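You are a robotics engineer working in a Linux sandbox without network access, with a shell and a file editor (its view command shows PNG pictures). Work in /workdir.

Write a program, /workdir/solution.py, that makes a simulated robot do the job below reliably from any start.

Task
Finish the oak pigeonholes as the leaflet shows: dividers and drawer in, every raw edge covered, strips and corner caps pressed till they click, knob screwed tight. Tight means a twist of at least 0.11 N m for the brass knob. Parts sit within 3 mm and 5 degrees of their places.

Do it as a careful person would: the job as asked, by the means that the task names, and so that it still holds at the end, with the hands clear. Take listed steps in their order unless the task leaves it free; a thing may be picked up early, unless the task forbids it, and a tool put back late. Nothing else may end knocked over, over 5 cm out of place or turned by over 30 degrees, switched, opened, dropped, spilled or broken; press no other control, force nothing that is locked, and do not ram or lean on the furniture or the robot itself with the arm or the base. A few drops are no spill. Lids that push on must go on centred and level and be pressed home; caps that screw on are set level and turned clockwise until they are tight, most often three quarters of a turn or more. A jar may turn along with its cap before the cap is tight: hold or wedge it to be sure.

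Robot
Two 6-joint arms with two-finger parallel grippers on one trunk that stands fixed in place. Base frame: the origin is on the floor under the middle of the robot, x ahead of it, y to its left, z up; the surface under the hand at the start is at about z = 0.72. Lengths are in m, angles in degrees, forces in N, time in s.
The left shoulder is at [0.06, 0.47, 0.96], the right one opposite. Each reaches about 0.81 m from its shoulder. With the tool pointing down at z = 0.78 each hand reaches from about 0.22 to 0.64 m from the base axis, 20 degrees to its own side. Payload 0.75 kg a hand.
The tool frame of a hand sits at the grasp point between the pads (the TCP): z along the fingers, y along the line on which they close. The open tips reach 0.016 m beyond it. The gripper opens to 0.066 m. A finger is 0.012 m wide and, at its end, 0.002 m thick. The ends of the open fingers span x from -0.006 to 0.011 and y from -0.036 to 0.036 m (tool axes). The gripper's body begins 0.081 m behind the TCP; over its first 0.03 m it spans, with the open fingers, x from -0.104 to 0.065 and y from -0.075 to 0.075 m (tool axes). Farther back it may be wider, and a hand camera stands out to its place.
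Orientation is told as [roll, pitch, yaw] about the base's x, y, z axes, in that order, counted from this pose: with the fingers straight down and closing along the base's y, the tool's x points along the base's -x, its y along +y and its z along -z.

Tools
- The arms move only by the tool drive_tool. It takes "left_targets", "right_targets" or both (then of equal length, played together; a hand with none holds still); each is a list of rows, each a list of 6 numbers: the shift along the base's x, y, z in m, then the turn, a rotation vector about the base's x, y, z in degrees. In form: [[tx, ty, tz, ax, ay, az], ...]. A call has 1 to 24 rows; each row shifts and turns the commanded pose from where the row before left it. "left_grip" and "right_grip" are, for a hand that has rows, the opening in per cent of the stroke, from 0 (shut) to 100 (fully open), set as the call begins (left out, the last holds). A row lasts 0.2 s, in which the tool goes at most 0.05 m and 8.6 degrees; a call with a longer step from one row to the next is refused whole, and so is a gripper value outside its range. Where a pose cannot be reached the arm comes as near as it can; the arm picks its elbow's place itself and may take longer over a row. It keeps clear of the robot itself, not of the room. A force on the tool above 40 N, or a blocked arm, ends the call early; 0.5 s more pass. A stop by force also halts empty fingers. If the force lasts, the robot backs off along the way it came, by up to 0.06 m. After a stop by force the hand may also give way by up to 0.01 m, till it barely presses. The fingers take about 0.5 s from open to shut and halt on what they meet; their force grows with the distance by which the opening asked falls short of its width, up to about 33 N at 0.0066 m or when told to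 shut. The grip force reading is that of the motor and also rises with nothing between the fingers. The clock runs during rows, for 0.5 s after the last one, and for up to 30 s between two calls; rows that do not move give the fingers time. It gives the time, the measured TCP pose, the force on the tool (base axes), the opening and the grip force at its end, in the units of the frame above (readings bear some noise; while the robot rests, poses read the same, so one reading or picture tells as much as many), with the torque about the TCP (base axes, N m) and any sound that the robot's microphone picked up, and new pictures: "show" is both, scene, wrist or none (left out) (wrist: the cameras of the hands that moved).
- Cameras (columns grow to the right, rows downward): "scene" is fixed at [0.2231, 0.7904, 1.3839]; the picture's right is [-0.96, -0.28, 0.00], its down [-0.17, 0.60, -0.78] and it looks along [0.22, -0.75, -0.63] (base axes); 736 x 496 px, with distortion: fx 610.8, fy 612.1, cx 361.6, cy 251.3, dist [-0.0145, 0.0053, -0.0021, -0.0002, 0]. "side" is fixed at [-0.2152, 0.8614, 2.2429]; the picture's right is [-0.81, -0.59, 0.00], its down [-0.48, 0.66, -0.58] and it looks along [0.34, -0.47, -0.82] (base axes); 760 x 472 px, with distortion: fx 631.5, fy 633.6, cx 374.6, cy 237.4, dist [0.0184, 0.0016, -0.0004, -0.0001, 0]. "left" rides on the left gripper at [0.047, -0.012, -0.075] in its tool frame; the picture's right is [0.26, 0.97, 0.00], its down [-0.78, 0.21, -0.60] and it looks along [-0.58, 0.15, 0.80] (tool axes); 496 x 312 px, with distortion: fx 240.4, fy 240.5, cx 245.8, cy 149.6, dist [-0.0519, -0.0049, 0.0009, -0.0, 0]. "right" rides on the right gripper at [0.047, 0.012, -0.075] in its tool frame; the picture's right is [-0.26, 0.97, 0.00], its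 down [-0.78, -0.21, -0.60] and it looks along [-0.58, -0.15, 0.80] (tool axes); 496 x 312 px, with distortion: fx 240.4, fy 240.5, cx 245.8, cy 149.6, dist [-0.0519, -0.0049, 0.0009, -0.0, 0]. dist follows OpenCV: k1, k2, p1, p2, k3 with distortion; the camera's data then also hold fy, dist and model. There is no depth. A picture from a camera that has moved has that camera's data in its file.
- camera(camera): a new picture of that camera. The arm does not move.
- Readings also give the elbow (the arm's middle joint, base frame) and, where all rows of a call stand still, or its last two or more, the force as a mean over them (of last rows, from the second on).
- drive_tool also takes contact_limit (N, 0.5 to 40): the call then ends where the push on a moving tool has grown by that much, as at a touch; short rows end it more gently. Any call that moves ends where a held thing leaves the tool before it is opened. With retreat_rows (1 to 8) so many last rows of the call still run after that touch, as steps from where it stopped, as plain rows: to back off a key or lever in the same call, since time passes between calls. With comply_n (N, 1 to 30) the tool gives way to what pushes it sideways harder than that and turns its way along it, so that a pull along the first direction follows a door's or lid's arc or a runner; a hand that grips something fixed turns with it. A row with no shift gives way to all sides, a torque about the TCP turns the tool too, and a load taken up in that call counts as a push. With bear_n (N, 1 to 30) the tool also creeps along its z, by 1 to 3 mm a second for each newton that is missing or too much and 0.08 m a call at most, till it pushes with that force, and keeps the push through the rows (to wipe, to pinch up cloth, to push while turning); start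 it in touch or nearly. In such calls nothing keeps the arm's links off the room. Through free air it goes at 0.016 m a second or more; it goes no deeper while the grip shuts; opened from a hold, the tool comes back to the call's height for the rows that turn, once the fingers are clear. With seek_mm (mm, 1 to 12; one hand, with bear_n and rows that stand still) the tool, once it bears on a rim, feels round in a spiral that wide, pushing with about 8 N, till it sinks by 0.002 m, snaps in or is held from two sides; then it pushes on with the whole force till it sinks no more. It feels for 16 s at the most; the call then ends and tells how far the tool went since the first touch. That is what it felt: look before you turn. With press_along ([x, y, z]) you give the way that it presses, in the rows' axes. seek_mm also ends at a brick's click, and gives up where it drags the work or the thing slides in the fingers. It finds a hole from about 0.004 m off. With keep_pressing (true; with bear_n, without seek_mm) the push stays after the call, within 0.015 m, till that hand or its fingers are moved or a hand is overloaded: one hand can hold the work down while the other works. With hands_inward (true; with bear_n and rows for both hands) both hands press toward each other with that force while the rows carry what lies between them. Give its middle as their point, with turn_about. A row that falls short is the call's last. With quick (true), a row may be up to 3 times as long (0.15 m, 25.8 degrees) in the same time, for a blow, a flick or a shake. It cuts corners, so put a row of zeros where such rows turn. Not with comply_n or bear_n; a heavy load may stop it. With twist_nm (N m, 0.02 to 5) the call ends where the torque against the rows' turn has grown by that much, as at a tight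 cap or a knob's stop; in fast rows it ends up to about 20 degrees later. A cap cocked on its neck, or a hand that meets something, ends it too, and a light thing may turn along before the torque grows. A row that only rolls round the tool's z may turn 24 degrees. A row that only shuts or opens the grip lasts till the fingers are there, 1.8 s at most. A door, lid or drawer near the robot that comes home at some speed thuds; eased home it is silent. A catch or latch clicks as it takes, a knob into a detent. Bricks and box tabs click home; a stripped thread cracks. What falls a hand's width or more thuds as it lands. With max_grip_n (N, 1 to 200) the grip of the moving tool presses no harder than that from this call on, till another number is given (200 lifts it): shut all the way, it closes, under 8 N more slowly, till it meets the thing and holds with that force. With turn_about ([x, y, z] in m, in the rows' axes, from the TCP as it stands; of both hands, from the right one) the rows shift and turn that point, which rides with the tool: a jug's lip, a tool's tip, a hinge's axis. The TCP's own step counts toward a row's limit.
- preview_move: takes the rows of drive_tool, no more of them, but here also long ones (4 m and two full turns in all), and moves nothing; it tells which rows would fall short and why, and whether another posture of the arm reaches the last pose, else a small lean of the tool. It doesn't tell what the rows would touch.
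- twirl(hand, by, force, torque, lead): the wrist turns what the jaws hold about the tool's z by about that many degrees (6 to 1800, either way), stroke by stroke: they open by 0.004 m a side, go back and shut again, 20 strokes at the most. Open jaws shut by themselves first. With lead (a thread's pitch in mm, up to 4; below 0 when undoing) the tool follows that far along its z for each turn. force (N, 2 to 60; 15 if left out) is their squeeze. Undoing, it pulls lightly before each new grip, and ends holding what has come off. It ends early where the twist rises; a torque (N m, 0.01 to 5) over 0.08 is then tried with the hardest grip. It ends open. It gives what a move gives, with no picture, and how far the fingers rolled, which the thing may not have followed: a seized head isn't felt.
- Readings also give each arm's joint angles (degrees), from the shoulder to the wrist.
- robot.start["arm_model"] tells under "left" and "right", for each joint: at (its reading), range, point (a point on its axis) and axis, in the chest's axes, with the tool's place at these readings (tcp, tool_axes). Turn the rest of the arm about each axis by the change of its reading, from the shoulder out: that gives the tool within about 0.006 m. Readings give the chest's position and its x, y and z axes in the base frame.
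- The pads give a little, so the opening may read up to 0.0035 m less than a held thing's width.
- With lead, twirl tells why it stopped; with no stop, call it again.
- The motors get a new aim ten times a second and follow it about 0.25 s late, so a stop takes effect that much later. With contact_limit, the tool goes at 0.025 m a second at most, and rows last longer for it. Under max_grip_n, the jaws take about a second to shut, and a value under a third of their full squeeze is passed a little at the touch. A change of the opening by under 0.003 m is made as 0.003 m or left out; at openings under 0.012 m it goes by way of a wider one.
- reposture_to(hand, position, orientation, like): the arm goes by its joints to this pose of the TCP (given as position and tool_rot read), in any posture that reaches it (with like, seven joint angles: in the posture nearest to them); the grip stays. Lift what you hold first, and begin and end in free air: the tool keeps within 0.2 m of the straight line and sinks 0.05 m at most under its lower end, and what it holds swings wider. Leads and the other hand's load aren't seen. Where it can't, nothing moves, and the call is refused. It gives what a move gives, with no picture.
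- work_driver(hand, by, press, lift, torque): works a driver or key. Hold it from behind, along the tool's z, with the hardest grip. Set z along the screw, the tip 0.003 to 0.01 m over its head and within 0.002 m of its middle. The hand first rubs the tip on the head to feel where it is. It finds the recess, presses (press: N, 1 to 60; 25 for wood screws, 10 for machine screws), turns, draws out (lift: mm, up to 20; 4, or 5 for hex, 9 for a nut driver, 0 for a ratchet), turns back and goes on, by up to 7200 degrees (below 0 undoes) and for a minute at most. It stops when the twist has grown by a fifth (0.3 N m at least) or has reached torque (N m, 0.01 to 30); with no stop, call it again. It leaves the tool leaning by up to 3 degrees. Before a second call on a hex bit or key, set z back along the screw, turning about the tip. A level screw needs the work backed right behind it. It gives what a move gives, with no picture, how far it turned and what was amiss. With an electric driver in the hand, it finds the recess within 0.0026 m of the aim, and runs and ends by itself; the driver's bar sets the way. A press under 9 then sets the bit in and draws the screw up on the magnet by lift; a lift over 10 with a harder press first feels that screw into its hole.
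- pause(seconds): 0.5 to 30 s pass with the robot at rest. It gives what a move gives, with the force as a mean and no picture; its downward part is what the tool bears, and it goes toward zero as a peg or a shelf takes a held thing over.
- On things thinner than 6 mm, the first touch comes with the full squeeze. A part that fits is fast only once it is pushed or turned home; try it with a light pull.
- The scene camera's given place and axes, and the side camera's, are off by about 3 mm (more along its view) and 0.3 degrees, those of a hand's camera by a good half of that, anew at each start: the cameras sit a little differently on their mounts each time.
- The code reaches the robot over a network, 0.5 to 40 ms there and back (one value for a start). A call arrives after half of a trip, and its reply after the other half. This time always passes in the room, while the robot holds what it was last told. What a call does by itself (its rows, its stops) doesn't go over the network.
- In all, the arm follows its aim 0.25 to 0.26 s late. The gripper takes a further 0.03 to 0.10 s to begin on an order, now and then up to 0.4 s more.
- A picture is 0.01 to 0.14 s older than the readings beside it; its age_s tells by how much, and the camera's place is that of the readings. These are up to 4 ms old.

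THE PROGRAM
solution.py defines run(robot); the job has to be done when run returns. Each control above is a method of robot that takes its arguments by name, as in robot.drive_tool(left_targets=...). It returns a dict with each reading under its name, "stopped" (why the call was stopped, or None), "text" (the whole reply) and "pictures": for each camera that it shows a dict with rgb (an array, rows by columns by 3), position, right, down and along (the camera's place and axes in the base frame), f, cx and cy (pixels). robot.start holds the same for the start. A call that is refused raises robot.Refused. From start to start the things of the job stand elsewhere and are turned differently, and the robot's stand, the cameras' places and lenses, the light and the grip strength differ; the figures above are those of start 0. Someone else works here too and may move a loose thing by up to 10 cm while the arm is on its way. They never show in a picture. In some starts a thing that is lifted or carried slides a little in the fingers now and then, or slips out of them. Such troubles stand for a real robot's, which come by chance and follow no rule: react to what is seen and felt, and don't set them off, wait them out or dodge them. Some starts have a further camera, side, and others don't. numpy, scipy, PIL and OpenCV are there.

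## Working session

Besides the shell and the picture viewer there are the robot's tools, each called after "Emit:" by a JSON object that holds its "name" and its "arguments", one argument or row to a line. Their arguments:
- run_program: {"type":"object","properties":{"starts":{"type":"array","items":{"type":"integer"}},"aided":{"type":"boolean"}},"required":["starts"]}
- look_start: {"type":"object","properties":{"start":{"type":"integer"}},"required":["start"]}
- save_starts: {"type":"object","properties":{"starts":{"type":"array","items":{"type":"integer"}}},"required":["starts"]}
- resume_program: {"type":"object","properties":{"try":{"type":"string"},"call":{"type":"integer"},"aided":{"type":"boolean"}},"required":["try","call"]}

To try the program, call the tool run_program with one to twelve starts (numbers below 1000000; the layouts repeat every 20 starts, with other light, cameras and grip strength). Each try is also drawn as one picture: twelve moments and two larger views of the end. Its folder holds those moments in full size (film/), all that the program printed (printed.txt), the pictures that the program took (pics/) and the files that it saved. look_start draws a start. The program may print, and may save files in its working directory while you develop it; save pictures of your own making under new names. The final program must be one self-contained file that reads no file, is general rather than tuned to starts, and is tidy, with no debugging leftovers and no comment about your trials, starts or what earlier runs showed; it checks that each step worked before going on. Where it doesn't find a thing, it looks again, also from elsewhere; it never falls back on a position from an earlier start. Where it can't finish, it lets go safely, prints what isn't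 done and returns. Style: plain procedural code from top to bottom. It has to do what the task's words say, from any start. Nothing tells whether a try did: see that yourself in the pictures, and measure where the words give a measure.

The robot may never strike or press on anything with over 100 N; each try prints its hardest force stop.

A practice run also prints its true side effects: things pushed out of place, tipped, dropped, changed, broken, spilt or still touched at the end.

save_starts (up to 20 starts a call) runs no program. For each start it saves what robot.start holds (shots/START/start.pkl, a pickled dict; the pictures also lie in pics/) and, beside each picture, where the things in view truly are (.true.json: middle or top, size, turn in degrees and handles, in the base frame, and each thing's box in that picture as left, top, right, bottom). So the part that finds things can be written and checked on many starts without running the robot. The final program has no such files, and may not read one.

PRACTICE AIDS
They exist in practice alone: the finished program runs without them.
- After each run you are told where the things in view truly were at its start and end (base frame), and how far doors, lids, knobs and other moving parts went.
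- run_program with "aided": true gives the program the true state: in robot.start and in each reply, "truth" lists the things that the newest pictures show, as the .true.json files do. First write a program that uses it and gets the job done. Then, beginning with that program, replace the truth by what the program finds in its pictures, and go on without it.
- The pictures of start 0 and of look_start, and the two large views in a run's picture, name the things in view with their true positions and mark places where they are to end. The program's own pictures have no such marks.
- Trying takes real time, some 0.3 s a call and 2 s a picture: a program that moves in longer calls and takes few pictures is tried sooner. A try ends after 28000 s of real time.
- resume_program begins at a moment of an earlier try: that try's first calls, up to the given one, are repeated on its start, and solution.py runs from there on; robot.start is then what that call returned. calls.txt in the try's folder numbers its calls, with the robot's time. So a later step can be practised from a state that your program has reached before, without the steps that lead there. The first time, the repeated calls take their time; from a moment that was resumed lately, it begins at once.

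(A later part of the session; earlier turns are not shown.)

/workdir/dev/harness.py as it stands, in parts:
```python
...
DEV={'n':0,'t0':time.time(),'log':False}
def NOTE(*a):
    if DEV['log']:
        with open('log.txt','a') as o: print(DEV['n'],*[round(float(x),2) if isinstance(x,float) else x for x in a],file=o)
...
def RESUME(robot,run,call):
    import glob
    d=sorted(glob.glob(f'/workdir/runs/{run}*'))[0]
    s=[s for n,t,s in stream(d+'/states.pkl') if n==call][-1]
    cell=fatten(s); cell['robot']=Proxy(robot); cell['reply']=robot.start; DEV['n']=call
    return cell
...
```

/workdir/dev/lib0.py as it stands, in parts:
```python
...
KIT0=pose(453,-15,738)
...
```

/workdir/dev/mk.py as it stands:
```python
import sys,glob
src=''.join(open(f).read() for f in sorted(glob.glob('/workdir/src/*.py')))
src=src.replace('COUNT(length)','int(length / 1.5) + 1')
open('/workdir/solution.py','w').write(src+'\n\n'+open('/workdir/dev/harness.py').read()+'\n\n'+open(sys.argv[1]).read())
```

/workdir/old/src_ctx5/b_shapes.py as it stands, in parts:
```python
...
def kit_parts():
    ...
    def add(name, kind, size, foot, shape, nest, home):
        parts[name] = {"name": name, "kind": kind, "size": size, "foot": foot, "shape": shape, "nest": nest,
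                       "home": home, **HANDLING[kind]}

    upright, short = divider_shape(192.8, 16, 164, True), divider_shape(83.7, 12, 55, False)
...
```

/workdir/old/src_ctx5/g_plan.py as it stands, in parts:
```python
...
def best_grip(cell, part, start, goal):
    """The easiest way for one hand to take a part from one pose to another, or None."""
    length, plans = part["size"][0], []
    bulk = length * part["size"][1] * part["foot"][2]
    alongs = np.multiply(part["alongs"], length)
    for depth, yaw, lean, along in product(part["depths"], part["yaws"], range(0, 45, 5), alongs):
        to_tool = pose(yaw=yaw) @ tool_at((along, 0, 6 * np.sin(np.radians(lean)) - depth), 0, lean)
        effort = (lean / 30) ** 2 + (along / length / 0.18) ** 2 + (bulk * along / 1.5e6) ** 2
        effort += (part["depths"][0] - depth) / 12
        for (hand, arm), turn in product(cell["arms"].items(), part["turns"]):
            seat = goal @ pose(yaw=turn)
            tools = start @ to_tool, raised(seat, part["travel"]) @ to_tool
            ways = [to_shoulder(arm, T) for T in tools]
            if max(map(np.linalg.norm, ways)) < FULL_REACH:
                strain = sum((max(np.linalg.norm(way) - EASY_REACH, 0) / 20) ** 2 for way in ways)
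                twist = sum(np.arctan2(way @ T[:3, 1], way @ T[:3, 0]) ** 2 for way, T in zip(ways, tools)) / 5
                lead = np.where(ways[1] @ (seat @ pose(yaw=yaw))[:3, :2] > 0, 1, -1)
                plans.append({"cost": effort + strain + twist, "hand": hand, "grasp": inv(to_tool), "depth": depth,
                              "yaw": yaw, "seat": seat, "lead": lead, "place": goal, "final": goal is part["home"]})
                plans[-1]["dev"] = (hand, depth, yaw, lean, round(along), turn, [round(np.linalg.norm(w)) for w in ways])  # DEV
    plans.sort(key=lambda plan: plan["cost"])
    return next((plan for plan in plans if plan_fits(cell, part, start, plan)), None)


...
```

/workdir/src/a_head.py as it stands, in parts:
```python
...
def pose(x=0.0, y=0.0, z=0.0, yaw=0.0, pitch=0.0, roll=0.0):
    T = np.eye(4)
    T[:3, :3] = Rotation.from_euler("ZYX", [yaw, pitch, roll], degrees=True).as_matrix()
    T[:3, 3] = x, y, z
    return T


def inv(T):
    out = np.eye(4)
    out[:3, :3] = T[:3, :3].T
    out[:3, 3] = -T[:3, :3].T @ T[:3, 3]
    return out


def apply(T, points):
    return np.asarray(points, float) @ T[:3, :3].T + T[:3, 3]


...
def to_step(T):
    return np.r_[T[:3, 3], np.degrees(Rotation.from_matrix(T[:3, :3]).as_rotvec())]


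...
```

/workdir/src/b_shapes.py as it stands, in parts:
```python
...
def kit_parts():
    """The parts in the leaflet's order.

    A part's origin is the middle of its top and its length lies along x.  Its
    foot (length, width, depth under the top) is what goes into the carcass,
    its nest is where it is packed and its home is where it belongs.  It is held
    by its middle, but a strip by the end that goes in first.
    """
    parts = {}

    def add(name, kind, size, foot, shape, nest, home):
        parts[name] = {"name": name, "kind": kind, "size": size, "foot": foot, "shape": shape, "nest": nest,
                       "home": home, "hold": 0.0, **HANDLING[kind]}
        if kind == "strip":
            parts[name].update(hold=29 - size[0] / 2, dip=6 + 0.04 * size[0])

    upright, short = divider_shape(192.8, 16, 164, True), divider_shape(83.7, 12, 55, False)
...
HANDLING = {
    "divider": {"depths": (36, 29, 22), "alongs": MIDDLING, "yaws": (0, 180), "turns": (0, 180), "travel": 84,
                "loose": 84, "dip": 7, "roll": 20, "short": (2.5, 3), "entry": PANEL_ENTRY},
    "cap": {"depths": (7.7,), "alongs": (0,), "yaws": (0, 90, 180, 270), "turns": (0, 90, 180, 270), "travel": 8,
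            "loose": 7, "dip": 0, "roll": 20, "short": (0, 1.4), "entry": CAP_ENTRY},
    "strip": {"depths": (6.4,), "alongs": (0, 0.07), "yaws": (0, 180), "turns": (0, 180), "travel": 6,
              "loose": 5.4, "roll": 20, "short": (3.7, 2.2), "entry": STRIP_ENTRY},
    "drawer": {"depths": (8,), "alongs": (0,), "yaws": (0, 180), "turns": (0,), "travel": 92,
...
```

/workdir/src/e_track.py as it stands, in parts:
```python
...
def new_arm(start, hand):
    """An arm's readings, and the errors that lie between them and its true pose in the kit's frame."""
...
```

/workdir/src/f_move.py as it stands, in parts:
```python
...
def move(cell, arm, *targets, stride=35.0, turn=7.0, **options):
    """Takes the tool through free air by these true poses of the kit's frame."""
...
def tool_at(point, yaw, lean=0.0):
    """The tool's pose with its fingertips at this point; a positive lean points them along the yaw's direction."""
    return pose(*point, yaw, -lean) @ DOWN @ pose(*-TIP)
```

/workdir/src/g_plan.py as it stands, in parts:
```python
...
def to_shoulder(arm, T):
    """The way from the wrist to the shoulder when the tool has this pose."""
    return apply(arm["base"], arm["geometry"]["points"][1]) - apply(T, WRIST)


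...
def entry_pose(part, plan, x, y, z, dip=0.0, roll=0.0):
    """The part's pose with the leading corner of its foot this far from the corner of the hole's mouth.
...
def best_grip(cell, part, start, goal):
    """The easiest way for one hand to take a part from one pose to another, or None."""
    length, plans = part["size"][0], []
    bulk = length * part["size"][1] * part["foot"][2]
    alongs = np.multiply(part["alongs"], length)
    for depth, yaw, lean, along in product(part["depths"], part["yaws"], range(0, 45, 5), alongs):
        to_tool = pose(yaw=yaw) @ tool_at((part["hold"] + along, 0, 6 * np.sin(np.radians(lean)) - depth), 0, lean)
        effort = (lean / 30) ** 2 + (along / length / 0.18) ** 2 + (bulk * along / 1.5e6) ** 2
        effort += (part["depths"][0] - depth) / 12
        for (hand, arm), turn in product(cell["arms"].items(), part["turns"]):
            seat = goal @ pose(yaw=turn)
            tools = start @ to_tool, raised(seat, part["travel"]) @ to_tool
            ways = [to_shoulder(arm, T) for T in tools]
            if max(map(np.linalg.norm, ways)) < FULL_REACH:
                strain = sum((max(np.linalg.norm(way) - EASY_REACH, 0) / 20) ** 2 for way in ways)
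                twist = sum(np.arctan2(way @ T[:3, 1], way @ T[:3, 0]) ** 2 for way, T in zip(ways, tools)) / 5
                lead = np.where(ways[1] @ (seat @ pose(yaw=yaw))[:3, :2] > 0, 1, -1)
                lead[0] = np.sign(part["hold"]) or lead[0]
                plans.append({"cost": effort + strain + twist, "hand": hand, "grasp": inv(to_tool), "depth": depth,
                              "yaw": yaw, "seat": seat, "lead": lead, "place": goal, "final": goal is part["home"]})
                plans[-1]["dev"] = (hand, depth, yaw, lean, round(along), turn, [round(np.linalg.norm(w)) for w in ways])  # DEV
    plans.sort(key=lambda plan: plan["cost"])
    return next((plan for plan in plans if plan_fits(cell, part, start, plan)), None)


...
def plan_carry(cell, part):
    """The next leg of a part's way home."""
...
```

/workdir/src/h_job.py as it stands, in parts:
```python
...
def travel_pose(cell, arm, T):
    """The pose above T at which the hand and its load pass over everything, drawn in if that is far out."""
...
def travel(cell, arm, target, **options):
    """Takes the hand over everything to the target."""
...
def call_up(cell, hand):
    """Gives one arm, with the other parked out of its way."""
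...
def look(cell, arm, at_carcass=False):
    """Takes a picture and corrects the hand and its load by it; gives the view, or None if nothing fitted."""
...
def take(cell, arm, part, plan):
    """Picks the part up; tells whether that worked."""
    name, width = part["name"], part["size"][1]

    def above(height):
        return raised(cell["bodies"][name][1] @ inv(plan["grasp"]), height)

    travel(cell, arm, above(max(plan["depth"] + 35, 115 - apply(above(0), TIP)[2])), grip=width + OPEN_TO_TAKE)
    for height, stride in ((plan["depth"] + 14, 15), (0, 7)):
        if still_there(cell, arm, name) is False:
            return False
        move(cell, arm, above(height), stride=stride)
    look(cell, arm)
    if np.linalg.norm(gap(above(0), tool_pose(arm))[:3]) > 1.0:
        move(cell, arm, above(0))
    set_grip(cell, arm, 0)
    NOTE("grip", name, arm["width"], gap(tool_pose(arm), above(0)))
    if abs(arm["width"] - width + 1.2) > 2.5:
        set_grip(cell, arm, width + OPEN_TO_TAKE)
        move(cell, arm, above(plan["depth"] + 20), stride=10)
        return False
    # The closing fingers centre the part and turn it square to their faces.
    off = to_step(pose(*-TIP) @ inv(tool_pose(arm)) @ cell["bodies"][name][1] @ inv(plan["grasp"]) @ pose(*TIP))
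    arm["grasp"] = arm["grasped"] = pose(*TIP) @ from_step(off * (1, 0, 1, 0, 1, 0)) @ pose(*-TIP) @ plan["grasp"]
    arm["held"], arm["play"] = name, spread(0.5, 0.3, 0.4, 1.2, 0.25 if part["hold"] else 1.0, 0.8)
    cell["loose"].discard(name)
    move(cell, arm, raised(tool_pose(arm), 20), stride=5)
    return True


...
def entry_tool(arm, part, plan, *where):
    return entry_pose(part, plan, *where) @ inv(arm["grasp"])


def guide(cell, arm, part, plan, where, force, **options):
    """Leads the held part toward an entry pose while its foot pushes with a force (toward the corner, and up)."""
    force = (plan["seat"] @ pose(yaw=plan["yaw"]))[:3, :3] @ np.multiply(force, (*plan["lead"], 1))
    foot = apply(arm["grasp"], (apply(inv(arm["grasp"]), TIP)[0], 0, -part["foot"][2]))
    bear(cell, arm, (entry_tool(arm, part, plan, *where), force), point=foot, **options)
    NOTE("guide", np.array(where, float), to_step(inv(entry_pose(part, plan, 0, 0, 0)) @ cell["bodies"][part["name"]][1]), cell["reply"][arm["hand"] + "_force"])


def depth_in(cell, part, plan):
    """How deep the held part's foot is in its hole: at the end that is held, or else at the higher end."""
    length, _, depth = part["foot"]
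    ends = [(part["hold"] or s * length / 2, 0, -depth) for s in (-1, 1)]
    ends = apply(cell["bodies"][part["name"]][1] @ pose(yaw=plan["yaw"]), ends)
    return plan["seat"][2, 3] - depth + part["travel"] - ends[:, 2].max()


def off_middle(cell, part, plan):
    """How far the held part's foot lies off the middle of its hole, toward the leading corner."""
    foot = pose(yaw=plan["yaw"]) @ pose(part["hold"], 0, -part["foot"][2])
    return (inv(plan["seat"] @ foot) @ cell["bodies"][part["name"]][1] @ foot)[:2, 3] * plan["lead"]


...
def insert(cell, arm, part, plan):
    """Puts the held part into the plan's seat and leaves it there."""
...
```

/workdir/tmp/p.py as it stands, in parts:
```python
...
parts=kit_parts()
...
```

```bash
cd /workdir; cat src/c_vision.py src/b_paint.py
```

```text
# ---------------------------------------------------------------- pictures

def read_picture(picture):
    """What the matching needs of a picture: lens, stated pose, colours, the robot's own pixels."""
    rgb = np.asarray(picture["rgb"], np.float32)
    soft = cv2.GaussianBlur(rgb, (0, 0), 1.3)
    red, green, blue = soft[..., 0], soft[..., 1], soft[..., 2]
    robot = ((red < 75) & (red - blue < 0.30 * red + 2.5)).astype(np.uint8)
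    robot = cv2.morphologyEx(robot, cv2.MORPH_OPEN, np.ones((5, 5), np.uint8))
    stated = np.eye(4)
    stated[:3, :3] = Rotation.from_matrix(np.array([picture[k] for k in ("right", "down", "along")]).T).as_matrix()
    stated[:3, 3] = np.array(picture["position"]) * 1000
    return {"rgb": rgb, "stated": stated, "size": np.array(rgb.shape[1::-1]),
            "robot": cv2.dilate(robot, np.ones((3, 3), np.uint8)).astype(np.float32),
            "f": np.array([picture["f"], picture.get("fy", picture["f"])]),
            "centre": np.array([picture["cx"], picture["cy"]]),
            "dist": np.array(picture.get("dist", np.zeros(5)), float)}


def distort(view, xy):
    k1, k2, p1, p2, k3 = view["dist"]
    x, y = xy[..., 0], xy[..., 1]
    r2 = np.minimum(x * x + y * y, 3.0)
    gain = 1 + r2 * (k1 + r2 * (k2 + r2 * k3))
    return np.stack([x * gain + 2 * p1 * x * y + p2 * (r2 + 2 * x * x),
                     y * gain + 2 * p2 * x * y + p1 * (r2 + 2 * y * y)], -1)


def project(view, points):
    """Pixels of points that are given in the camera's frame."""
    return distort(view, points[..., :2] / np.maximum(points[..., 2:], 1.0)) * view["f"] + view["centre"]


def rays_of(view, pixels):
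    wanted = (pixels - view["centre"]) / view["f"]
    xy = wanted.copy()
    for _ in range(7):
        xy += wanted - distort(view, xy)
    return np.concatenate([xy, np.ones_like(xy[..., :1])], -1)


def sample(image, pixels):
    flat = np.asarray(pixels, np.float32).reshape(len(pixels), -1, 2)
    out = [cv2.remap(image, part[..., 0], part[..., 1], cv2.INTER_LINEAR, borderMode=cv2.BORDER_REPLICATE)
           for part in np.array_split(flat, len(flat) // 30000 + 1)]
    return np.concatenate(out).reshape(pixels.shape[:-1] + image.shape[2:])


def in_frame(view, pixels, margin):
    return np.all((pixels > margin) & (pixels < view["size"] - 1 - margin), -1)


# ---------------------------------------------------------------- drawing the kit

def slabs(origin, inverse, lo, hi):
    a, b = (lo - origin) * inverse, (hi - origin) * inverse
    return np.minimum(a, b), np.maximum(a, b)


def cast(bodies, camera, rays):
    """Depth and paint that each ray of the camera meets first, and the index of that body."""
    depth = np.full(len(rays), 1e9)
    paint = np.full(len(rays), NOTHING)
    owner = np.full(len(rays), -1)
    for index, (shape, T) in enumerate(bodies.values()):
        local = inv(T) @ camera
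        origin, way = local[:3, 3], rays @ local[:3, :3].T
        inverse = 1 / np.where(np.abs(way) < 1e-9, 1e-9, way)
        for lo, hi, paints, cuts, _ in shape["blocks"]:
            near, far = slabs(origin, inverse, lo, hi)
            enter, leave = near.max(1), far.min(1)
            hit = np.flatnonzero((enter < leave) & (enter > 0) & (enter < depth))
            if not len(hit):
                continue
            enter, leave, met = enter[hit], leave[hit], paints[near[hit].argmax(1)]
            for cut_lo, cut_hi, cut_paints in cuts:
                near, far = slabs(origin, inverse[hit], cut_lo, cut_hi)
                inside = (near.max(1) < enter + 1e-4) & (far.min(1) > enter)
                enter = np.where(inside, far.min(1), enter)
                met = np.where(inside, cut_paints[far.argmin(1)], met)
            good = (enter < leave - 1e-4) & (enter < depth[hit])
            depth[hit[good]], paint[hit[good]], owner[hit[good]] = enter[good], met[good], index
        for top, radius, height, paints, _ in shape["drums"]:
            off, square = origin - top, np.sum(way[:, :2] ** 2, 1) + 1e-12
            middle = -way[:, :2] @ off[:2] / square
            half = np.sqrt(np.maximum(middle ** 2 - (off[:2] @ off[:2] - radius ** 2) / square, 0))
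            near, far = slabs(off[2], inverse[:, 2], -height - 1e-3, 0.0)
            enter = np.maximum(middle - half, near)
            good = (enter < np.minimum(middle + half, far)) & (enter > 0) & (enter < depth + 0.3)
            depth[good], owner[good] = enter[good], index
            paint[good] = np.where(middle - half > near, *paints)[good]
    return depth, paint, owner


def outline(view, bodies, camera, wanted, spacing):
    """Points along the visible edges of the wanted bodies, with the change of colour across each."""
    found = []
    for name in wanted:
        index, (shape, T) = list(bodies).index(name), bodies[name]
        to_camera = inv(camera) @ T
        points = apply(to_camera, shape["points"])
        pixels = project(view, points)
        along = project(view, points + shape["steps"] @ to_camera[:3, :3].T) - pixels
        length = np.hypot(*along.T) + 1e-9
        chosen = shape["lottery"] < length / spacing
        ids = np.flatnonzero(chosen & (points[:, 2] > 15) & in_frame(view, pixels, 2))
        along = along[ids] / length[ids, None]
        found.append((np.full(len(ids), index), ids, points[ids], pixels[ids], along[:, ::-1] * [1, -1],
                      apply(to_camera, shape["points"][ids] - rounding(shape, ids, inv(to_camera)[:3, 3]))))
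    body, ids, sharp, pixels, normal, points = (np.concatenate(column) for column in zip(*found))
    probes = pixels + np.array([-0.35, 0.35, -1.6, 1.6])[:, None, None] * normal
    depth, paint, owner = (a.reshape(4, -1) for a in cast(bodies, camera, rays_of(view, probes.reshape(-1, 2))))
    slack = 1.0 + 0.012 * sharp[:, 2]
    own = (owner[:2] == body) & (np.abs(depth[:2] - sharp[:, 2]) < slack)
    seen = own.any(0) & (depth[:2].min(0) > sharp[:, 2] - 2 * slack) & (paint[0] != paint[1])
    seen &= (paint[2] == paint[0]) & (paint[3] == paint[1]) & (paint[:2] != ROBOT).all(0)
    edges = {"body": body, "id": ids, "point": points, "normal": normal, "before": paint[0], "after": paint[1],
             "pixel": project(view, points)}
    return {key: value[seen] for key, value in edges.items()}


def rounding(shape, ids, eye):
    """How far the visible line of a rounded edge lies inside the sharp corner."""
    a, b = shape["faces"][ids, 0], shape["faces"][ids, 1]
    to_eye = eye - shape["points"][ids]
    ea, eb = np.sum(to_eye * a, 1, keepdims=True), np.sum(to_eye * b, 1, keepdims=True)
    way = np.where(ea * eb < 0, np.abs(eb) * a + np.abs(ea) * b, a + b)
    way /= np.linalg.norm(way, axis=1, keepdims=True) + 1e-9
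    return shape["radii"][ids, None] * (a + b - way)


# ---------------------------------------------------------------- matching edges

def expected_change(edges):
    """The change of brightness and hue across each edge; none can be told between two glossy faces."""
    paints = np.array([edges["before"], edges["after"]])
    change = np.diff(np.log(COLOURS[paints] + 12), axis=0)[0] @ COLOUR_AXES.T
    change[np.isin(paints, BRASSES).all(0) | np.isin(paints, VENEERS).all(0)] = 0
    return change


def likeness(change, expected):
    """How well the changes of colour seen along each line agree with the one expected there (0 to 1)."""
    size = np.linalg.norm(expected, axis=1)[:, None] + 1e-9
    along = np.maximum(np.einsum("nsk,nk->ns", change, expected) / size, 0)
    agreement = along / (np.linalg.norm(change, axis=2) + 1e-6)
    return np.tanh(along / (0.45 * size + 0.1)) * agreement ** 2 * (size > MIN_HUE_CONTRAST)


def edge_profiles(view, edges, reach):
    """How well each step across each edge fits the colours that should meet there (0 to 1)."""
    steps = np.arange(-reach - 1.5, reach + 1.6, 0.5)
    normal = edges["normal"][:, None]
    line = edges["pixel"][:, None] + steps[:, None] * normal
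    tangent = normal[..., ::-1] * [1, -1]
    colour = sum(sample(view["rgb"], line + k * tangent) for k in (-1.5, -0.5, 0.5, 1.5)) / 4
    colour = ndimage.gaussian_filter1d(colour, 1.0, axis=1)
    before, after = colour[:, :-6], colour[:, 6:]
    change, expected = (np.log(after + 12) - np.log(before + 12)) @ COLOUR_AXES.T, expected_change(edges)
    # Shadows and gloss can reverse the change of brightness, but leave that of hue.
    fit = np.maximum(likeness(change, expected), 0.9 * likeness(change * (0.15, 1, 1), expected * (0, 1, 1)))
    slope = np.linalg.norm(colour[:, 4:-2] - colour[:, 2:-4], axis=2)
    blind = (sample(view["robot"], line) > 0) | ~in_frame(view, line, 1)
    blind = ndimage.maximum_filter1d(blind, 7, axis=1)[:, 3:-3]
    return steps[3:-3], np.where(blind, 0, fit), slope, blind


def edge_candidates(view, edges, reach, count):
    """The best few places across each edge: offsets in pixels, their fit, and whether the edge is hidden."""
    steps, fit, slope, blind = edge_profiles(view, edges, reach)
    left, mid, right = slope[:, :-2], slope[:, 1:-1], slope[:, 2:]
    score = np.where((mid > left) & (mid >= right), fit[:, 1:-1], 0)
    offset = steps[1:-1] + 0.25 * np.clip((left - right) / np.minimum(left + right - 2 * mid, -1e-6), -1, 1)
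    best = np.argsort(-score, 1)[:, :count]
    return np.take_along_axis(offset, best, 1), np.take_along_axis(score, best, 1), blind[:, len(steps) // 2]


def edge_jacobian(view, edges, frame):
    """Pixels that each edge moves across itself per step of a frame (given in the camera's) that carries it."""
    points = edges["point"]
    pull = np.stack([np.sum((project(view, points + 0.01 * axis) - edges["pixel"]) * edges["normal"], 1) / 0.01
                     for axis in np.eye(3)], 1) @ frame[:3, :3]
    return np.c_[pull, np.radians(np.cross(apply(inv(frame), points), pull))]


def solve_edges(jacobian, offsets, scores, mean, prior, search):
    """The step that lays most edges on candidates, and the information gained."""
    values, vectors = np.linalg.eigh(prior)
    root = vectors * np.sqrt(np.maximum(values, 0))
    J, offsets = jacobian @ root, offsets - (jacobian @ mean)[:, None]
    sway = np.sqrt(np.mean(np.sum(J * J, 1)))
    starts = np.linalg.lstsq(root, -mean, rcond=1e-6)[0][None]
    widths = [1.2, 0.8, 0.6, 0.6]
    if search:
        starts = np.r_[starts, np.random.default_rng(0).normal(size=(search, len(mean)))]
        widths = list(np.geomspace(max(0.3 * sway, 1.5), 0.8, 9)) + [0.6]
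    for width in widths:
        miss = offsets - (starts @ J.T)[..., None]
        near = scores * np.exp(-0.5 * (miss / width) ** 2)
        merit = EDGE_WORTH * near.max(2).sum(1) - 0.5 * np.sum(starts ** 2, 1)
        keep = np.argsort(-merit)[:max(12, len(starts) // 4)]
        share = near[keep] / (near[keep].sum(2, keepdims=True) + 0.25) * scores * EDGE_WORTH / width ** 2
        weight = share.sum(2)
        H = (J.T * weight[:, None]) @ J + np.eye(len(mean))
        starts = np.linalg.solve(H, ((share * offsets).sum(2) @ J)[..., None])[..., 0]
    return mean + root @ starts[0], (jacobian.T * weight[0]) @ jacobian


def match(view, bodies, camera, wanted, frame, prior, carried):
    """Corrects a frame (given in the kit's) so that the wanted bodies' edges fit the picture.

    The frame carries the camera or the wanted bodies.  Gives the step in that
    frame, the information on it, and how many edge points fit and are in view.
    """
    total = np.eye(4)
    rounds = [(True, 8.0), (True, 6.0), (False, 4.0), (False, 4.0)]
    for number, (search, spacing) in enumerate(rounds):
        motion = frame @ total @ inv(frame)
        eye = motion @ camera if carried == "camera" else camera
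        placed = {name: (shape, motion @ T if carried == "bodies" and name in wanted else T)
                  for name, (shape, T) in bodies.items()}
        edges = outline(view, placed, eye, wanted, spacing)
        distinct = np.linalg.norm(expected_change(edges), axis=1) > MIN_CONTRAST
        edges = {key: value[distinct] for key, value in edges.items()}
        if len(edges["id"]) < 6:
            return np.zeros(6), np.zeros((6, 6)), 0, 0
        jacobian = edge_jacobian(view, edges, inv(eye) @ frame @ total) * (-1 if carried == "camera" else 1)
        sway = np.sqrt(np.mean(np.sum(jacobian @ prior * jacobian, 1)))
        reach = np.ceil(np.clip(3 * sway, 4, [60, 10, 4, 4][number]))
        offsets, scores, hidden = edge_candidates(view, edges, reach, int(2 + reach // 12))
        tries = int(np.clip(8 * sway ** 1.5, 20, 600) if number == 0 else 20) if search else 0
        step, info = solve_edges(jacobian, offsets, scores, -to_step(total), prior, tries)
        total = total @ from_step(step)
    fits = ((np.abs(offsets - (jacobian @ step)[:, None]) < 1.0) & (scores > 0.3)).any(1)
    return to_step(total), info, int(fits.sum()), int(np.sum(~hidden | fits))


# ---------------------------------------------------------------- paints and shapes

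(NOTHING, ROBOT, TABLE, BOARD, BOARD_SIDE, BRACKET, REST, OAK, RAW, RAW_SIDE, SLOT, HOLE, WHITE, LABEL,
 STRIP, STRIP_SIDE, BRASS, BRASS_SIDE, FRONT, GREY, INSIDE) = range(21)
COLOURS = np.array([(133, 114, 90), (30, 28, 26), (124, 89, 59), (131, 98, 66), (101, 70, 43), (117, 83, 54),
                    (46, 30, 16), (68, 44, 26), (181, 139, 93), (112, 80, 50), (90, 62, 36), (38, 22, 10),
                    (184, 160, 137), (209, 171, 102), (105, 67, 42), (54, 32, 15), (139, 92, 24), (103, 60, 10),
                    (127, 88, 58), (135, 112, 93), (74, 62, 50)], float)
COLOUR_AXES = np.array([(0.33, 0.34, 0.33), (2.0, -2.0, 0.0), (0.5, 0.5, -1.0)])
BRASSES, VENEERS = (BRASS, BRASS_SIDE), (STRIP, STRIP_SIDE)
MIN_CONTRAST, MIN_HUE_CONTRAST = 0.3, 0.2
EDGE_WORTH = 0.5


def block(a, b, paints, cuts=(), radius=0.0):
    """A box between two corners, with the paints of its x, y and z faces and the boxes cut out of it."""
    cuts = [(np.minimum(p, q), np.maximum(p, q), np.array(inner)) for p, q, inner in cuts]
    return np.minimum(a, b), np.maximum(a, b), np.array(paints), cuts, radius


def drum(top, radius, height, paints, rounded=0.0):
    """An upright cylinder under the middle of its top, with the paints of its wall and its top."""
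    return np.array(top, float), radius, height, paints, rounded


def box_lines(corners, radius):
    for axis in range(3):
        u, v = (axis + 1) % 3, (axis + 2) % 3
        length = corners[1, axis] - corners[0, axis]
        if not 2 * radius + 1 < length < 2000:
            continue
        count = int(length / 1.5) + 1
        for i, j in ((0, 0), (0, 1), (1, 0), (1, 1)):
            points = np.zeros((count, 3))
            points[:, u], points[:, v] = corners[i, u], corners[j, v]
            points[:, axis] = corners[0, axis] + radius + (np.arange(count) + 0.5) / count * (length - 2 * radius)
            faces = [np.eye(3)[u] * (2 * i - 1), np.eye(3)[v] * (2 * j - 1)]
            yield (points, np.tile(np.eye(3)[axis] * length / count, (count, 1)), np.tile(faces, (count, 1, 1)),
                   np.full(count, radius))


def drum_lines(top, radius, height, _, rounded):
    angle = np.arange(48) * np.pi / 24
    out, up = np.c_[np.cos(angle), np.sin(angle), 0 * angle], np.tile([0.0, 0.0, 1.0], (48, 1))
    for drop, way in {0: 1, height: -1}.items():
        yield (top + radius * out - drop * up, np.cross(up, out) * radius * np.pi / 24, np.stack([out, way * up], 1),
               np.full(48, rounded))
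    for drop in np.arange(rounded + 0.75, height - rounded, 1.5):
        yield top + radius * out - drop * up, up, np.stack([out, out], 1), np.zeros(48)


def make_shape(blocks, drums=(), solids=None):
    """A rigid shape of blocks and drums, with points along all its edges and the boxes that a hand must avoid."""
    if solids is None:
        solids = [one[:2] for one in blocks] + [(top - (r, r, h), top + (r, r, 0)) for top, r, h, _, _ in drums if h]
    boxes = {}
    for lo, hi, _, cuts, radius in blocks:
        boxes[tuple(lo), tuple(hi)] = radius
        boxes.update({(tuple(p), tuple(q)): 0.0 for p, q, _ in cuts})
    lines = [line for corners, radius in boxes.items() for line in box_lines(np.array(corners, float), radius)]
    lines += [line for one in drums for line in drum_lines(*one)]
    points, steps, faces, radii = (np.concatenate(column) for column in zip(*lines))
    return {"blocks": blocks, "drums": drums, "points": points, "steps": steps, "faces": faces, "radii": radii,
            "lottery": np.arange(len(points)) * 0.618034 % 1, "solids": [np.sort(box, 0) for box in solids]}
```

```bash
cd /workdir; ls runs | tr '\n' ' '; echo; for r in runs/016* runs/017* runs/018* runs/019* runs/020* runs/021*; do echo "$r: $(grep -E 'level|entered' $r/log.txt | grep strip | awk '{n=""; for(i=3;i<=NF-4;i++) n=n substr($i,1,1); printf "%s%s=%s ", ($2=="level"?"":"+"), n, $(NF-2)}')"; done; grep -n "STRIP_ENTRY" -A4 old/src_ctx5/b_shapes.py | head -20
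```

```text
002_start0 003_start3 004_start3 005_start3 006_start3 007_start3 008_start3 009_start3 010_start3 011_start3 012_start3 013_start3 014_start3 015_start3 015_start4 015_start5 016_start5 017_start1 017_start6 017_start7 018_start10 018_start11 018_start12 018_start13 018_start8 018_start9 019_start14 019_start15 019_start16 019_start17 019_start18 019_start19 020_start20 020_start21 020_start22 020_start23 020_start24 020_start25 021_start26 021_start27 021_start28 021_start29 021_start30 021_start31 021_start32 021_start33 022_start31 023_start31 024_start31 
runs/016_start5: 
runs/017_start1: 
runs/017_start6: 
runs/017_start7: 
runs/018_start10: f=-13.42 f=-1.85 f=0.66 f=4.65 +f=5.19 f=1.37 
runs/018_start11: f=0.54 f=4.78 +f=3.65 
runs/018_start12: 
runs/018_start13: 
runs/018_start8: 
runs/018_start9: 
runs/019_start14: f=-0.34 f=0.8 f=1.73 f=1.62 f=2.33 +f=0.63 f=1.58 f=2.69 +f=2.07 
runs/019_start15: n=3.27 +n=3.52 lu=4.69 +lu=4.85 ru=5.28 +ru=4.3 md=4.45 +md=5.17 
runs/019_start16: f=0.62 f=1.29 f=1.27 f=1.68 f=5.83 +f=6.09 n=4.62 +n=5.04 rw=5.93 +rw=5.19 
runs/019_start17: n=3.41 +n=3.75 lu=3.77 +lu=1.21 lu=4.05 +lu=1.54 lu=4.2 +lu=2.45 lu=2.79 +lu=1.62 lu=1.26 lu=2.54 +lu=1.3 lu=4.0 +lu=1.56 
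runs/019_start18: f=0.82 f=1.65 f=1.92 f=2.34 +f=6.6 n=3.7 +n=4.02 rw=5.2 +rw=5.95 
runs/019_start19: n=4.53 +n=4.98 lu=5.13 +lu=5.19 ru=0.78 ru=5.59 +ru=4.4 md=4.1 +md=3.96 md=1.59 md=2.01 +md=2.22 md=3.67 +md=3.46 
runs/020_start20: f=5.7 +f=5.12 f=5.39 +f=4.64 f=4.98 +f=1.52 f=0.23 f=4.14 +f=3.82 f=0.89 f=4.42 +f=-6.81 f=4.51 +f=-2.99 
runs/020_start21: f=5.21 +f=4.57 f=4.92 +f=2.04 f=5.46 +f=4.63 f=5.33 +f=-11.46 f=5.34 +f=2.47 f=5.4 +f=2.83 f=1.16 f=5.65 +f=4.94 
runs/020_start22: f=0.79 f=1.51 f=1.9 f=1.86 f=1.16 f=6.15 +f=-5.79 f=1.38 f=0.96 
runs/020_start23: f=5.37 +f=3.16 f=4.45 +f=4.88 f=5.16 +f=4.85 f=4.69 +f=3.63 f=5.02 +f=3.95 f=4.58 +f=3.19 f=4.66 +f=2.6 f=5.03 +f=5.28 
runs/020_start24: f=5.98 +f=5.24 f=4.87 +f=5.19 f=0.66 f=1.11 f=1.33 f=1.39 f=1.05 f=1.39 
runs/020_start25: f=3.33 +f=3.21 f=4.56 +f=3.65 f=4.82 +f=3.92 f=4.26 +f=3.28 f=3.35 +f=2.79 f=2.19 +f=2.95 f=3.52 +f=2.98 f=2.94 +f=2.91 
runs/021_start26: f=5.55 +f=5.2 n=5.62 +n=5.3 lw=5.88 +lw=6.31 lw=5.52 +lw=5.37 lu=5.92 +lu=6.18 ru=2.15 ru=4.84 +ru=5.42 rw=5.38 +rw=5.98 ld=5.56 +ld=6.1 ld=5.54 +ld=5.74 md=4.86 +md=5.29 rd=5.04 +rd=4.15 
runs/021_start27: f=5.43 +f=5.45 n=5.85 +n=5.67 lw=5.63 +lw=6.13 
runs/021_start28: 
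runs/021_start29: 
runs/021_start30: f=5.44 +f=4.99 n=4.18 +n=4.24 lw=6.11 +lw=6.31 lw=5.68 +lw=5.53 lu=5.97 +lu=6.04 ru=2.34 +ru=2.44 ru=2.62 +ru=2.5 ru=1.37 ru=3.07 +ru=3.07 ru=2.03 ru=3.52 +ru=3.39 
runs/021_start31: f=5.17 +f=5.04 n=5.04 +n=4.96 lw=5.92 +lw=6.54 lw=5.32 +lw=5.0 
runs/021_start32: 
runs/021_start33: f=5.72 +f=5.59 n=4.41 +n=4.06 lw=6.47 +lw=6.82 lw=5.16 +lw=5.04 lu=6.13 +lu=5.72 ru=1.93 ru=1.95 ru=6.59 +ru=6.8 rw=6.11 +rw=6.55 ld=5.92 +ld=6.4 ld=5.07 +ld=5.03 md=1.33 md=1.77 md=1.79 md=6.1 +md=6.5 rd=2.38 +rd=2.06 rd=6.49 +rd=6.77 
127:STRIP_ENTRY = [(None, None, -2, 1, 1, (0, 0, -1)), (2.5, 1.2, -3, 1, 1, (1, 0.6, -1)),
128-               (2, 1, -3.5, 0, 1, (1, 0.6, -2.5)), (1.2, 1, -5, 0, 0.4, (0.6, 0.6, -2.5)),
129-               (0.5, 0.3, -5.4, 0, 0, (0, 0, -2.5))]
130-CAP_ENTRY = [(None, None, -1.5, 1, 1, (0, 0, -1)), (None, 0.8, -2.5, 0, 1, (0, 0.6, -1.5)),
131-             (0, 0.2, -5, 0, 0, (0, 0, -1.3))]
--
140:              "loose": 5.4, "dip": 8.5, "roll": 20, "short": (2.5, 1.5), "entry": STRIP_ENTRY},
141-    "drawer": {"depths": (8,), "alongs": (0,), "yaws": (0, 180), "turns": (0,), "travel": 92,
142-               "loose": 82, "dip": 7, "roll": 6, "short": (3, 3), "entry": PANEL_ENTRY},
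143-    "knob": {"depths": (9,), "alongs": (0,), "yaws": (0, 45, 315), "turns": (0, 45, 90, 270, 315), "travel": 9,
144-             "loose": 3, "dip": 0, "roll": 18, "short": (0, 1), "entry": KNOB_ENTRY},grep: runs/016_start5/log.txt: No such file or directory
```

```bash
cd /workdir; cp -r src old/src_ctx6; cat tmp/p.py; cat tmp/k1.py; cat dev/lib0.py | head -40; grep -E "CHECK" runs/021_start31/log.txt | cut -c1-100
```

```text
import sys; sys.path.insert(0,'/workdir/dev')
from lib0 import *
st=pickle.load(open('shots/3/start.pkl','rb'))
parts=kit_parts()
cell={'parts':parts,'bodies':kit_bodies(parts),'arms':{h:new_arm(st,h) for h in('left','right')},'fitted':[]}
for a in cell['arms'].values(): a['base']=inv(KIT0)
def go(arm,T,trav=True):
    way=way_to(cell,arm,T) if trav else [T]
    if way is None: print('   NO WAY',to_step(T)); arm['joints']=joints_for(arm,T,np.array([40.,20,80,0,70,40]))[0]; return '!'
    p,_=joint_path(arm,way,35,7); arm['joints']=p[-1]; return f'{len(way)}/{len(p)}/{min(q[4] for q in p):.0f}'
for n,p in parts.items():
    for k in range(3):
        t=time.time(); plan=plan_carry(cell,p); arm=cell['arms'][plan['hand']]; o=[]
        for h,a in cell['arms'].items():
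            if a is not arm: o.append(go(a,PARKED[h]))
        T=cell['bodies'][n][1]@inv(plan['grasp']); o.append(go(arm,raised(T,max(plan['depth']+35,115-apply(T,TIP)[2])))); go(arm,T,0)
        arm['held']=n; arm['grasp']=plan['grasp']
        o.append(go(arm,travel_pose(cell,arm,entry_tool(arm,p,plan,0,0,20,1,1)))); go(arm,plan['seat']@inv(plan['grasp']),0); arm['held']=None
        if plan['final'] and p['kind'] in('cap','strip','drawer'): o.append(go(arm,raised(pressing_pose(arm,plan['seat'][:3,3]),22)))
        print(f'{n:22s}',round(plan['cost'],2),plan['dev'],to_step(plan['seat'])[:2],o)
        place_body(cell,n,plan['seat'])
        if plan['final']: cell['fitted'].append(n); break
def run(robot):
    cell=RESUME(robot,'021_start31',432); part=cell['parts']['left upright strip']
    part['depths']=(6.4,); part['hold']=0.0
    global hand_is_clear
    hand_is_clear=lambda *a: True
    plan=plan_carry(cell,part); NOTE('PLAN',plan['dev']); arm=call_up(cell,plan['hand'])
    try:
        take(cell,arm,part,plan)
        travel(cell, arm, travel_pose(cell, arm, entry_tool(arm, part, plan, 0, 0, 20, 1, 1))); look(cell, arm, True)
    except Trouble as e:
        NOTE('TROUBLE',str(e)); arm['held']=None; picture_from(cell,arm); SNAP(cell)
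import glob
_cnt={'rec':None,'play':None}
def COUNT(length):
    if _cnt['play'] is not None: return next(_cnt['play'])
    c=int(length/1.5)+1
    if _cnt['rec'] is not None: _cnt['rec'].append(c)
    return c
for _f in sorted(glob.glob('/workdir/src/*.py')): exec(compile(open(_f).read(),_f,'exec'))
np.set_printoptions(precision=2,suppress=True,linewidth=170)
KIT0=pose(453,-15,738)
def overlay(view,bodies,camera,k=1.5,wanted=None,label=None,spacing=3,mask=False):
    e=outline(view,bodies,camera,wanted or list(bodies),spacing)
    rgb=view['rgb'].astype(np.uint8)[...,::-1].copy()
    if mask: rgb[view['robot']>0,0]=120
    im=cv2.resize(rgb,None,fx=k,fy=k,interpolation=cv2.INTER_CUBIC)
    if len(e['id']):
        off,sc,hid=edge_candidates(view,e,4,2)
        ok=((np.abs(off)<1)&(sc>.3)).any(1)
        for p,o,h in zip(e['pixel'],ok,hid):
            q=np.round((p+.5)*k-.5).astype(int)
            if not h: im[q[1]:q[1]+(2 if k>1.2 else 1),q[0]:q[0]+(2 if k>1.2 else 1)]=(0,255,0) if o else (255,0,255)
    if label: cv2.putText(im,label,(5,20),0,.6,(0,0,255),2)
    return im
def grid(ims,cols,name='/workdir/tmp/m.png'):
    ims=list(ims); H=max(i.shape[0] for i in ims); W=max(i.shape[1] for i in ims)
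    ims=[np.pad(i,((0,H-i.shape[0]),(0,W-i.shape[1]),(0,0))) for i in ims]
    while len(ims)%cols: ims.append(ims[0]*0)
    cv2.imwrite(name,np.vstack([np.hstack(ims[j:j+cols]) for j in range(0,len(ims),cols)]))
exec(open('/workdir/dev/harness.py').read())
def rundir(run): return sorted(glob.glob(f'/workdir/runs/{run}*'))[0]
def replies(run): return {n:(name,k,r) for n,name,k,r in stream(rundir(run)+'/replies.pkl')}
def states(run): return {n:s for n,t,s in stream(rundir(run)+'/states.pkl')}
10 == CHECK start clock 18.7 real 24 cpu 5
39 == CHECK left upright clock 63.8 real 119 cpu 8
56 == CHECK staged right upright clock 92.7 real 164 cpu 11
87 == CHECK right upright clock 147.4 real 275 cpu 16
115 == CHECK middle divider clock 194.5 real 359 cpu 18
132 == CHECK staged right divider clock 224.0 real 399 cpu 21
161 == CHECK right divider clock 274.6 real 492 cpu 26
191 == CHECK left divider clock 337.9 real 616 cpu 38
211 == CHECK staged far right cap clock 373.1 real 687 cpu 41
234 == CHECK far right cap clock 411.4 real 771 cpu 42
256 == CHECK staged near right cap clock 447.8 real 851 cpu 45
279 == CHECK near right cap clock 486.8 real 935 cpu 48
302 == CHECK far left cap clock 522.9 real 1014 cpu 50
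324 == CHECK near left cap clock 559.3 real 1094 cpu 53
354 == CHECK far strip clock 611.0 real 1205 cpu 57
382 == CHECK near strip clock 658.1 real 1312 cpu 62
404 == CHECK staged left wall strip clock 696.0 real 1403 cpu 66
432 == CHECK left wall strip clock 743.1 real 1505 cpu 72
    fit_part(cell,part); CHECK(cell,name)
443 == CHECK failed clock 759.9 real 1532 cpu 73
```

```bash
cd /workdir; python3 - <<'E'
import re
p='src/b_shapes.py'; s=open(p).read()
s=s.replace('''    its nest is where it is packed and its home is where it belongs.  It is held
    by its middle, but a strip by the end that goes in first.
''','''    its nest is where it is packed and its home is where it belongs.
''')
s=s.replace('''"home": home, "hold": 0.0, **HANDLING[kind]}
        if kind == "strip":
            parts[name].update(hold=29 - size[0] / 2, dip=6 + 0.04 * size[0])
''','''"home": home, **HANDLING[kind]}
''')
s=s.replace('"alongs": (0, 0.07), "yaws"','"alongs": (0, 0.04, -0.04, 0.08, -0.08), "yaws"')
s=s.replace('"loose": 5.4, "roll": 20, "short": (3.7, 2.2)','"loose": 5.4, "dip": 10, "roll": 20, "short": (3, 2.2)')
open(p,'w').write(s)
p='src/g_plan.py'; s=open(p).read()
s=s.replace('tool_at((part["hold"] + along, 0,','tool_at((along, 0,')
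s=s.replace('''                lead[0] = np.sign(part["hold"]) or lead[0]
''','')
open(p,'w').write(s)
p='src/h_job.py'; s=open(p).read()
s=s.replace('0.25 if part["hold"] else 1.0','0.25 if part["kind"] == "strip" else 1.0')
s=s.replace('''    """How deep the held part's foot is in its hole: at the end that is held, or else at the higher end."""
    length, _, depth = part["foot"]
    ends = [(part["hold"] or s * length / 2, 0, -depth) for s in (-1, 1)]
    ends = apply(cell["bodies"][part["name"]][1] @ pose(yaw=plan["yaw"]), ends)
''','''    """How deep the held part's foot is in its hole: a panel's at its higher end, else at the middle."""
    length, _, depth = part["foot"]
    ends = [(s * length / 2 * (part["kind"] != "strip"), 0, -depth) for s in (-1, 1)]
    ends = apply(cell["bodies"][part["name"]][1], ends)
''')
s=s.replace('pose(part["hold"], 0, -part["foot"][2])','pose(z=-part["foot"][2])')
open(p,'w').write(s)
E
grep -n hold src/*.py; python3 tmp/p.py
cat > tmp/bench.py <<'E'
VAR={
 'A':(20,(3,2.2),[(None,None,-1.5,1,1,(0,0,-0.8)),(None,1.8,-5.5,1,1,(0,0.5,-1.2)),(None,1.0,-7.5,1,0,(0,0.4,-1.5)),(1.5,0.2,-7.5,1,0,(1.2,0,-1.5)),(1.5,0,-7.5,0.25,0,(1.2,0,-3)),(0.5,0,-5.4,0,0,(0.5,0,-3))]),
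 'B':(10,(3,2.2),[(None,None,-2,1,1,(0,0,-2)),(None,1.0,-4,0.8,1,(0,1,-3)),(None,0.6,-6,0.8,0,(0,0.8,-3)),(1.5,0,-6,0.8,0,(2,0,-3)),(0.5,0,-5.4,0,0,(1,0,-3))]),
 'C':(5,(1.0,2.2),[(None,None,-1.5,1,1,(0,0,-2)),(0.5,1,-3.4,0,1,(0.5,1,-3)),(0,0.5,-5.4,0,0,(0,0.5,-3))]),
}
def where(cell,part,plan):
    return np.r_[off_middle(cell,part,plan),depth_in(cell,part,plan)]
def trial(cell,arm,part,plan,var,xs,shift):
    part['dip'],part['short'],part['entry']=VAR[var]
    plan={**plan,'lead':plan['lead']*(xs,1)}
    short = shift - np.array(part["short"])
    move(cell, arm, entry_tool(arm, part, plan, *short-(0,1), 20, 1, 1), stride=12)
    look(cell, arm, True)
    move(cell, arm, entry_tool(arm, part, plan, *short-(0,0.3), 7, 1, 1), stride=5)
    log=[]
    for x, y, z, dip, roll, force in part["entry"]:
        w = short[0] if x is None else x, short[1] if y is None else y, z, dip, roll
        guide(cell, arm, part, plan, w, force, stride=1.5, turn=1.5)
        c=to_step(inv(entry_pose(part,plan,0,0,0,dip,roll))@cell['bodies'][part['name']][1])
        T=cell['bodies'][part['name']][1]; d=(plan['seat']@pose(yaw=plan['yaw']))[:3,:3].T@(T[:3,3]-entry_pose(part,plan,0,0,0,dip,roll)[:3,3])
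        log.append(np.round(d*(*plan['lead'],1),1))
    a=where(cell,part,plan); look(cell,arm,True); b=where(cell,part,plan); n=DEV['n']
    ws=[]
    for y in (-2,2,0):
        guide(cell,arm,part,plan,(0,y,-5.4),(0,0.5*y,-3),stride=1.5); ws.append(np.round(where(cell,part,plan)[1:],1))
    NOTE('TRIAL',part['name'].replace(' ','_'),var,xs,np.array(shift),*log,'| look',n,np.round(b,1),'| wig',*ws,cell['heard'])
    guide(cell, arm, part, plan, (0, 0, 15), (0, 0, 0), stride=4)
E
cat > tmp/k2.py <<'E'
exec(open('/workdir/tmp/bench.py').read())
def run(robot):
    cell=RESUME(robot,'021_start31',432); part=cell['parts']['right upright strip']
    plan=plan_carry(cell,part); NOTE('PLAN',plan['dev']); arm=call_up(cell,plan['hand'])
    # the strip packed next to the last one is the first in reach
    take(cell,arm,part,plan); cell['heard']=''
    travel(cell, arm, travel_pose(cell, arm, entry_tool(arm, part, plan, 0, 0, 20, 1, 1))); look(cell, arm, True)
    for shift in ((0,0),(0,-1),(0,1)):
        for var in 'ABC':
            for xs in (1,-1):
                trial(cell,arm,part,plan,var,xs,shift)
E
python3 dev/mk.py tmp/k2.py
```

```text
src/d_kin.py:63:    """By how many degrees the arm's own weight holds each joint behind its aim."""
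left upright           0.63 ('left', 36, 0, 20, 0, 0, [385, 557]) [ 0.  47.5] ['3/9/71', '3/11/35', '3/17/23']
right upright          3.42 ('left', 36, 0, 5, 0, 180, [452, 543]) [-152.    0.] ['3/4/71', '3/14/57', '3/21/47']
right upright          0.33 ('right', 36, 180, 10, 0, 180, [487, 558]) [  0.  -47.5] ['3/18/61', '3/16/59', '3/20/49']
middle divider         0.74 ('left', 36, 0, 20, 0, 180, [470, 563]) [-32.   0.] ['3/14/62', '3/9/46', '3/21/35']
right divider          3.44 ('left', 36, 0, 5, 0, 180, [542, 543]) [-152.    0.] ['3/4/71', '3/18/55', '3/21/59']
right divider          0.32 ('right', 36, 180, 10, 0, 180, [487, 551]) [ 32.   -94.95] ['3/18/61', '3/16/59', '3/12/46']
left divider           3.37 ('left', 22, 0, 5, -5, 180, [418, 582]) [32.   94.95] ['3/18/61', '3/7/55', '3/21/45']
far right cap          4.75 ('left', 7.7, 0, 0, 0, 270, [297, 462]) [-102.    142.45] ['3/4/71', '3/17/51', '3/21/28']
far right cap          1.63 ('right', 7.7, 180, 35, 0, 180, [561, 491]) [ 102.   -142.45] ['3/17/60', '3/17/44', '3/18/19', '3/10/38']
near right cap         4.85 ('left', 7.7, 0, 0, 0, 270, [313, 462]) [-102.    142.45] ['3/12/61', '3/6/51', '3/21/29']
near right cap         1.71 ('right', 7.7, 180, 35, 0, 270, [561, 354]) [-102.   -142.45] ['3/17/60', '3/17/44', '3/14/18', '3/13/36']
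far left cap           0.77 ('left', 7.7, 0, 15, 0, 0, [288, 567]) [102.   142.45] ['3/10/49', '3/6/38', '3/15/16', '3/9/55']
near left cap          0.19 ('left', 7.7, 0, 0, 0, 270, [358, 462]) [-102.    142.45] ['3/4/71', '3/11/54', '3/21/35', '3/10/51']Traceback (most recent call last):
  File "/workdir/tmp/p.py", line 13, in <module>
    t=time.time(); plan=plan_carry(cell,p); arm=cell['arms'][plan['hand']]; o=[]
                        ~~~~~~~~~~^^^^^^^^
  File "/workdir/src/g_plan.py", line 110, in plan_carry
    raise Trouble(f"no hand can take the {part['name']} to its place")
lib0.Trouble: no hand can take the far strip to its place
```

```bash
cd /workdir; cat > tmp/r2.py <<'E'
import sys; sys.path.insert(0,'/workdir/dev')
from lib0 import *
st=pickle.load(open('shots/3/start.pkl','rb'))
parts=kit_parts()
arm=new_arm(st,'right'); arm['base']=inv(KIT0)
p=parts['far strip']
for lean in (25,30,35,40,45,50,55,60):
    o=[]
    for along in (0,-15,-30,-45,-64,-105):
        tt=tool_at((along,0,6*np.sin(np.radians(lean))-6.4),0,lean)
        o.append(round(np.linalg.norm(to_shoulder(arm,p['home']@tt))))
    print(lean,o, round(np.linalg.norm(to_shoulder(arm,p['nest']@tool_at((0,0,0),0,lean)))))
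print(apply(arm['base'],arm['geometry']['points'][1]))
E
python3 tmp/r2.py; grep PLAN runs/019_start16/log.txt runs/020_start20/log.txt | grep strip | cut -c1-200; for s in 0 5 11; do python3 - <<E
import pickle,json,glob
t=json.load(open(sorted(glob.glob('shots/$s/pics/*scene*.true.json'))[0]))
print([ (x.get('name'),x.get('middle') or x.get('top')) for x in (t if isinstance(t,list) else t['things'])][:4])
E
done
```

```text
25 [620, 611, 603, 594, 584, 564] 367
30 [609, 601, 593, 585, 575, 556] 353
35 [599, 591, 583, 576, 566, 548] 341
40 [590, 582, 575, 567, 558, 541] 331
45 [582, 574, 567, 560, 551, 535] 322
50 [575, 567, 560, 553, 545, 529] 315
55 [569, 562, 555, 548, 540, 525] 310
60 [564, 557, 550, 544, 536, 522] 308
[-393.  -455.   222.1]
runs/019_start16/log.txt:140 PLAN far strip ('right', 6.4, 0, 40, -32, 0, [305, 571]) True
runs/019_start16/log.txt:211 PLAN near strip ('right', 6.4, 0, 0, 0, 0, [462, 550]) True
runs/019_start16/log.txt:244 PLAN right wall strip ('right', 6.4, 0, 0, 0, 0, [343, 511]) True
runs/020_start20/log.txt:76 PLAN far strip ('right', 6.4, 0, 40, -64, 0, [291, 566])
[('upright divider', None), ('upright divider', None), ('short divider', None), ('short divider', None)]
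[('upright divider', None), ('upright divider', None), ('short divider', None), ('short divider', None)]
[('upright divider', None), ('upright divider', None), ('short divider', None), ('short divider', None)]
```

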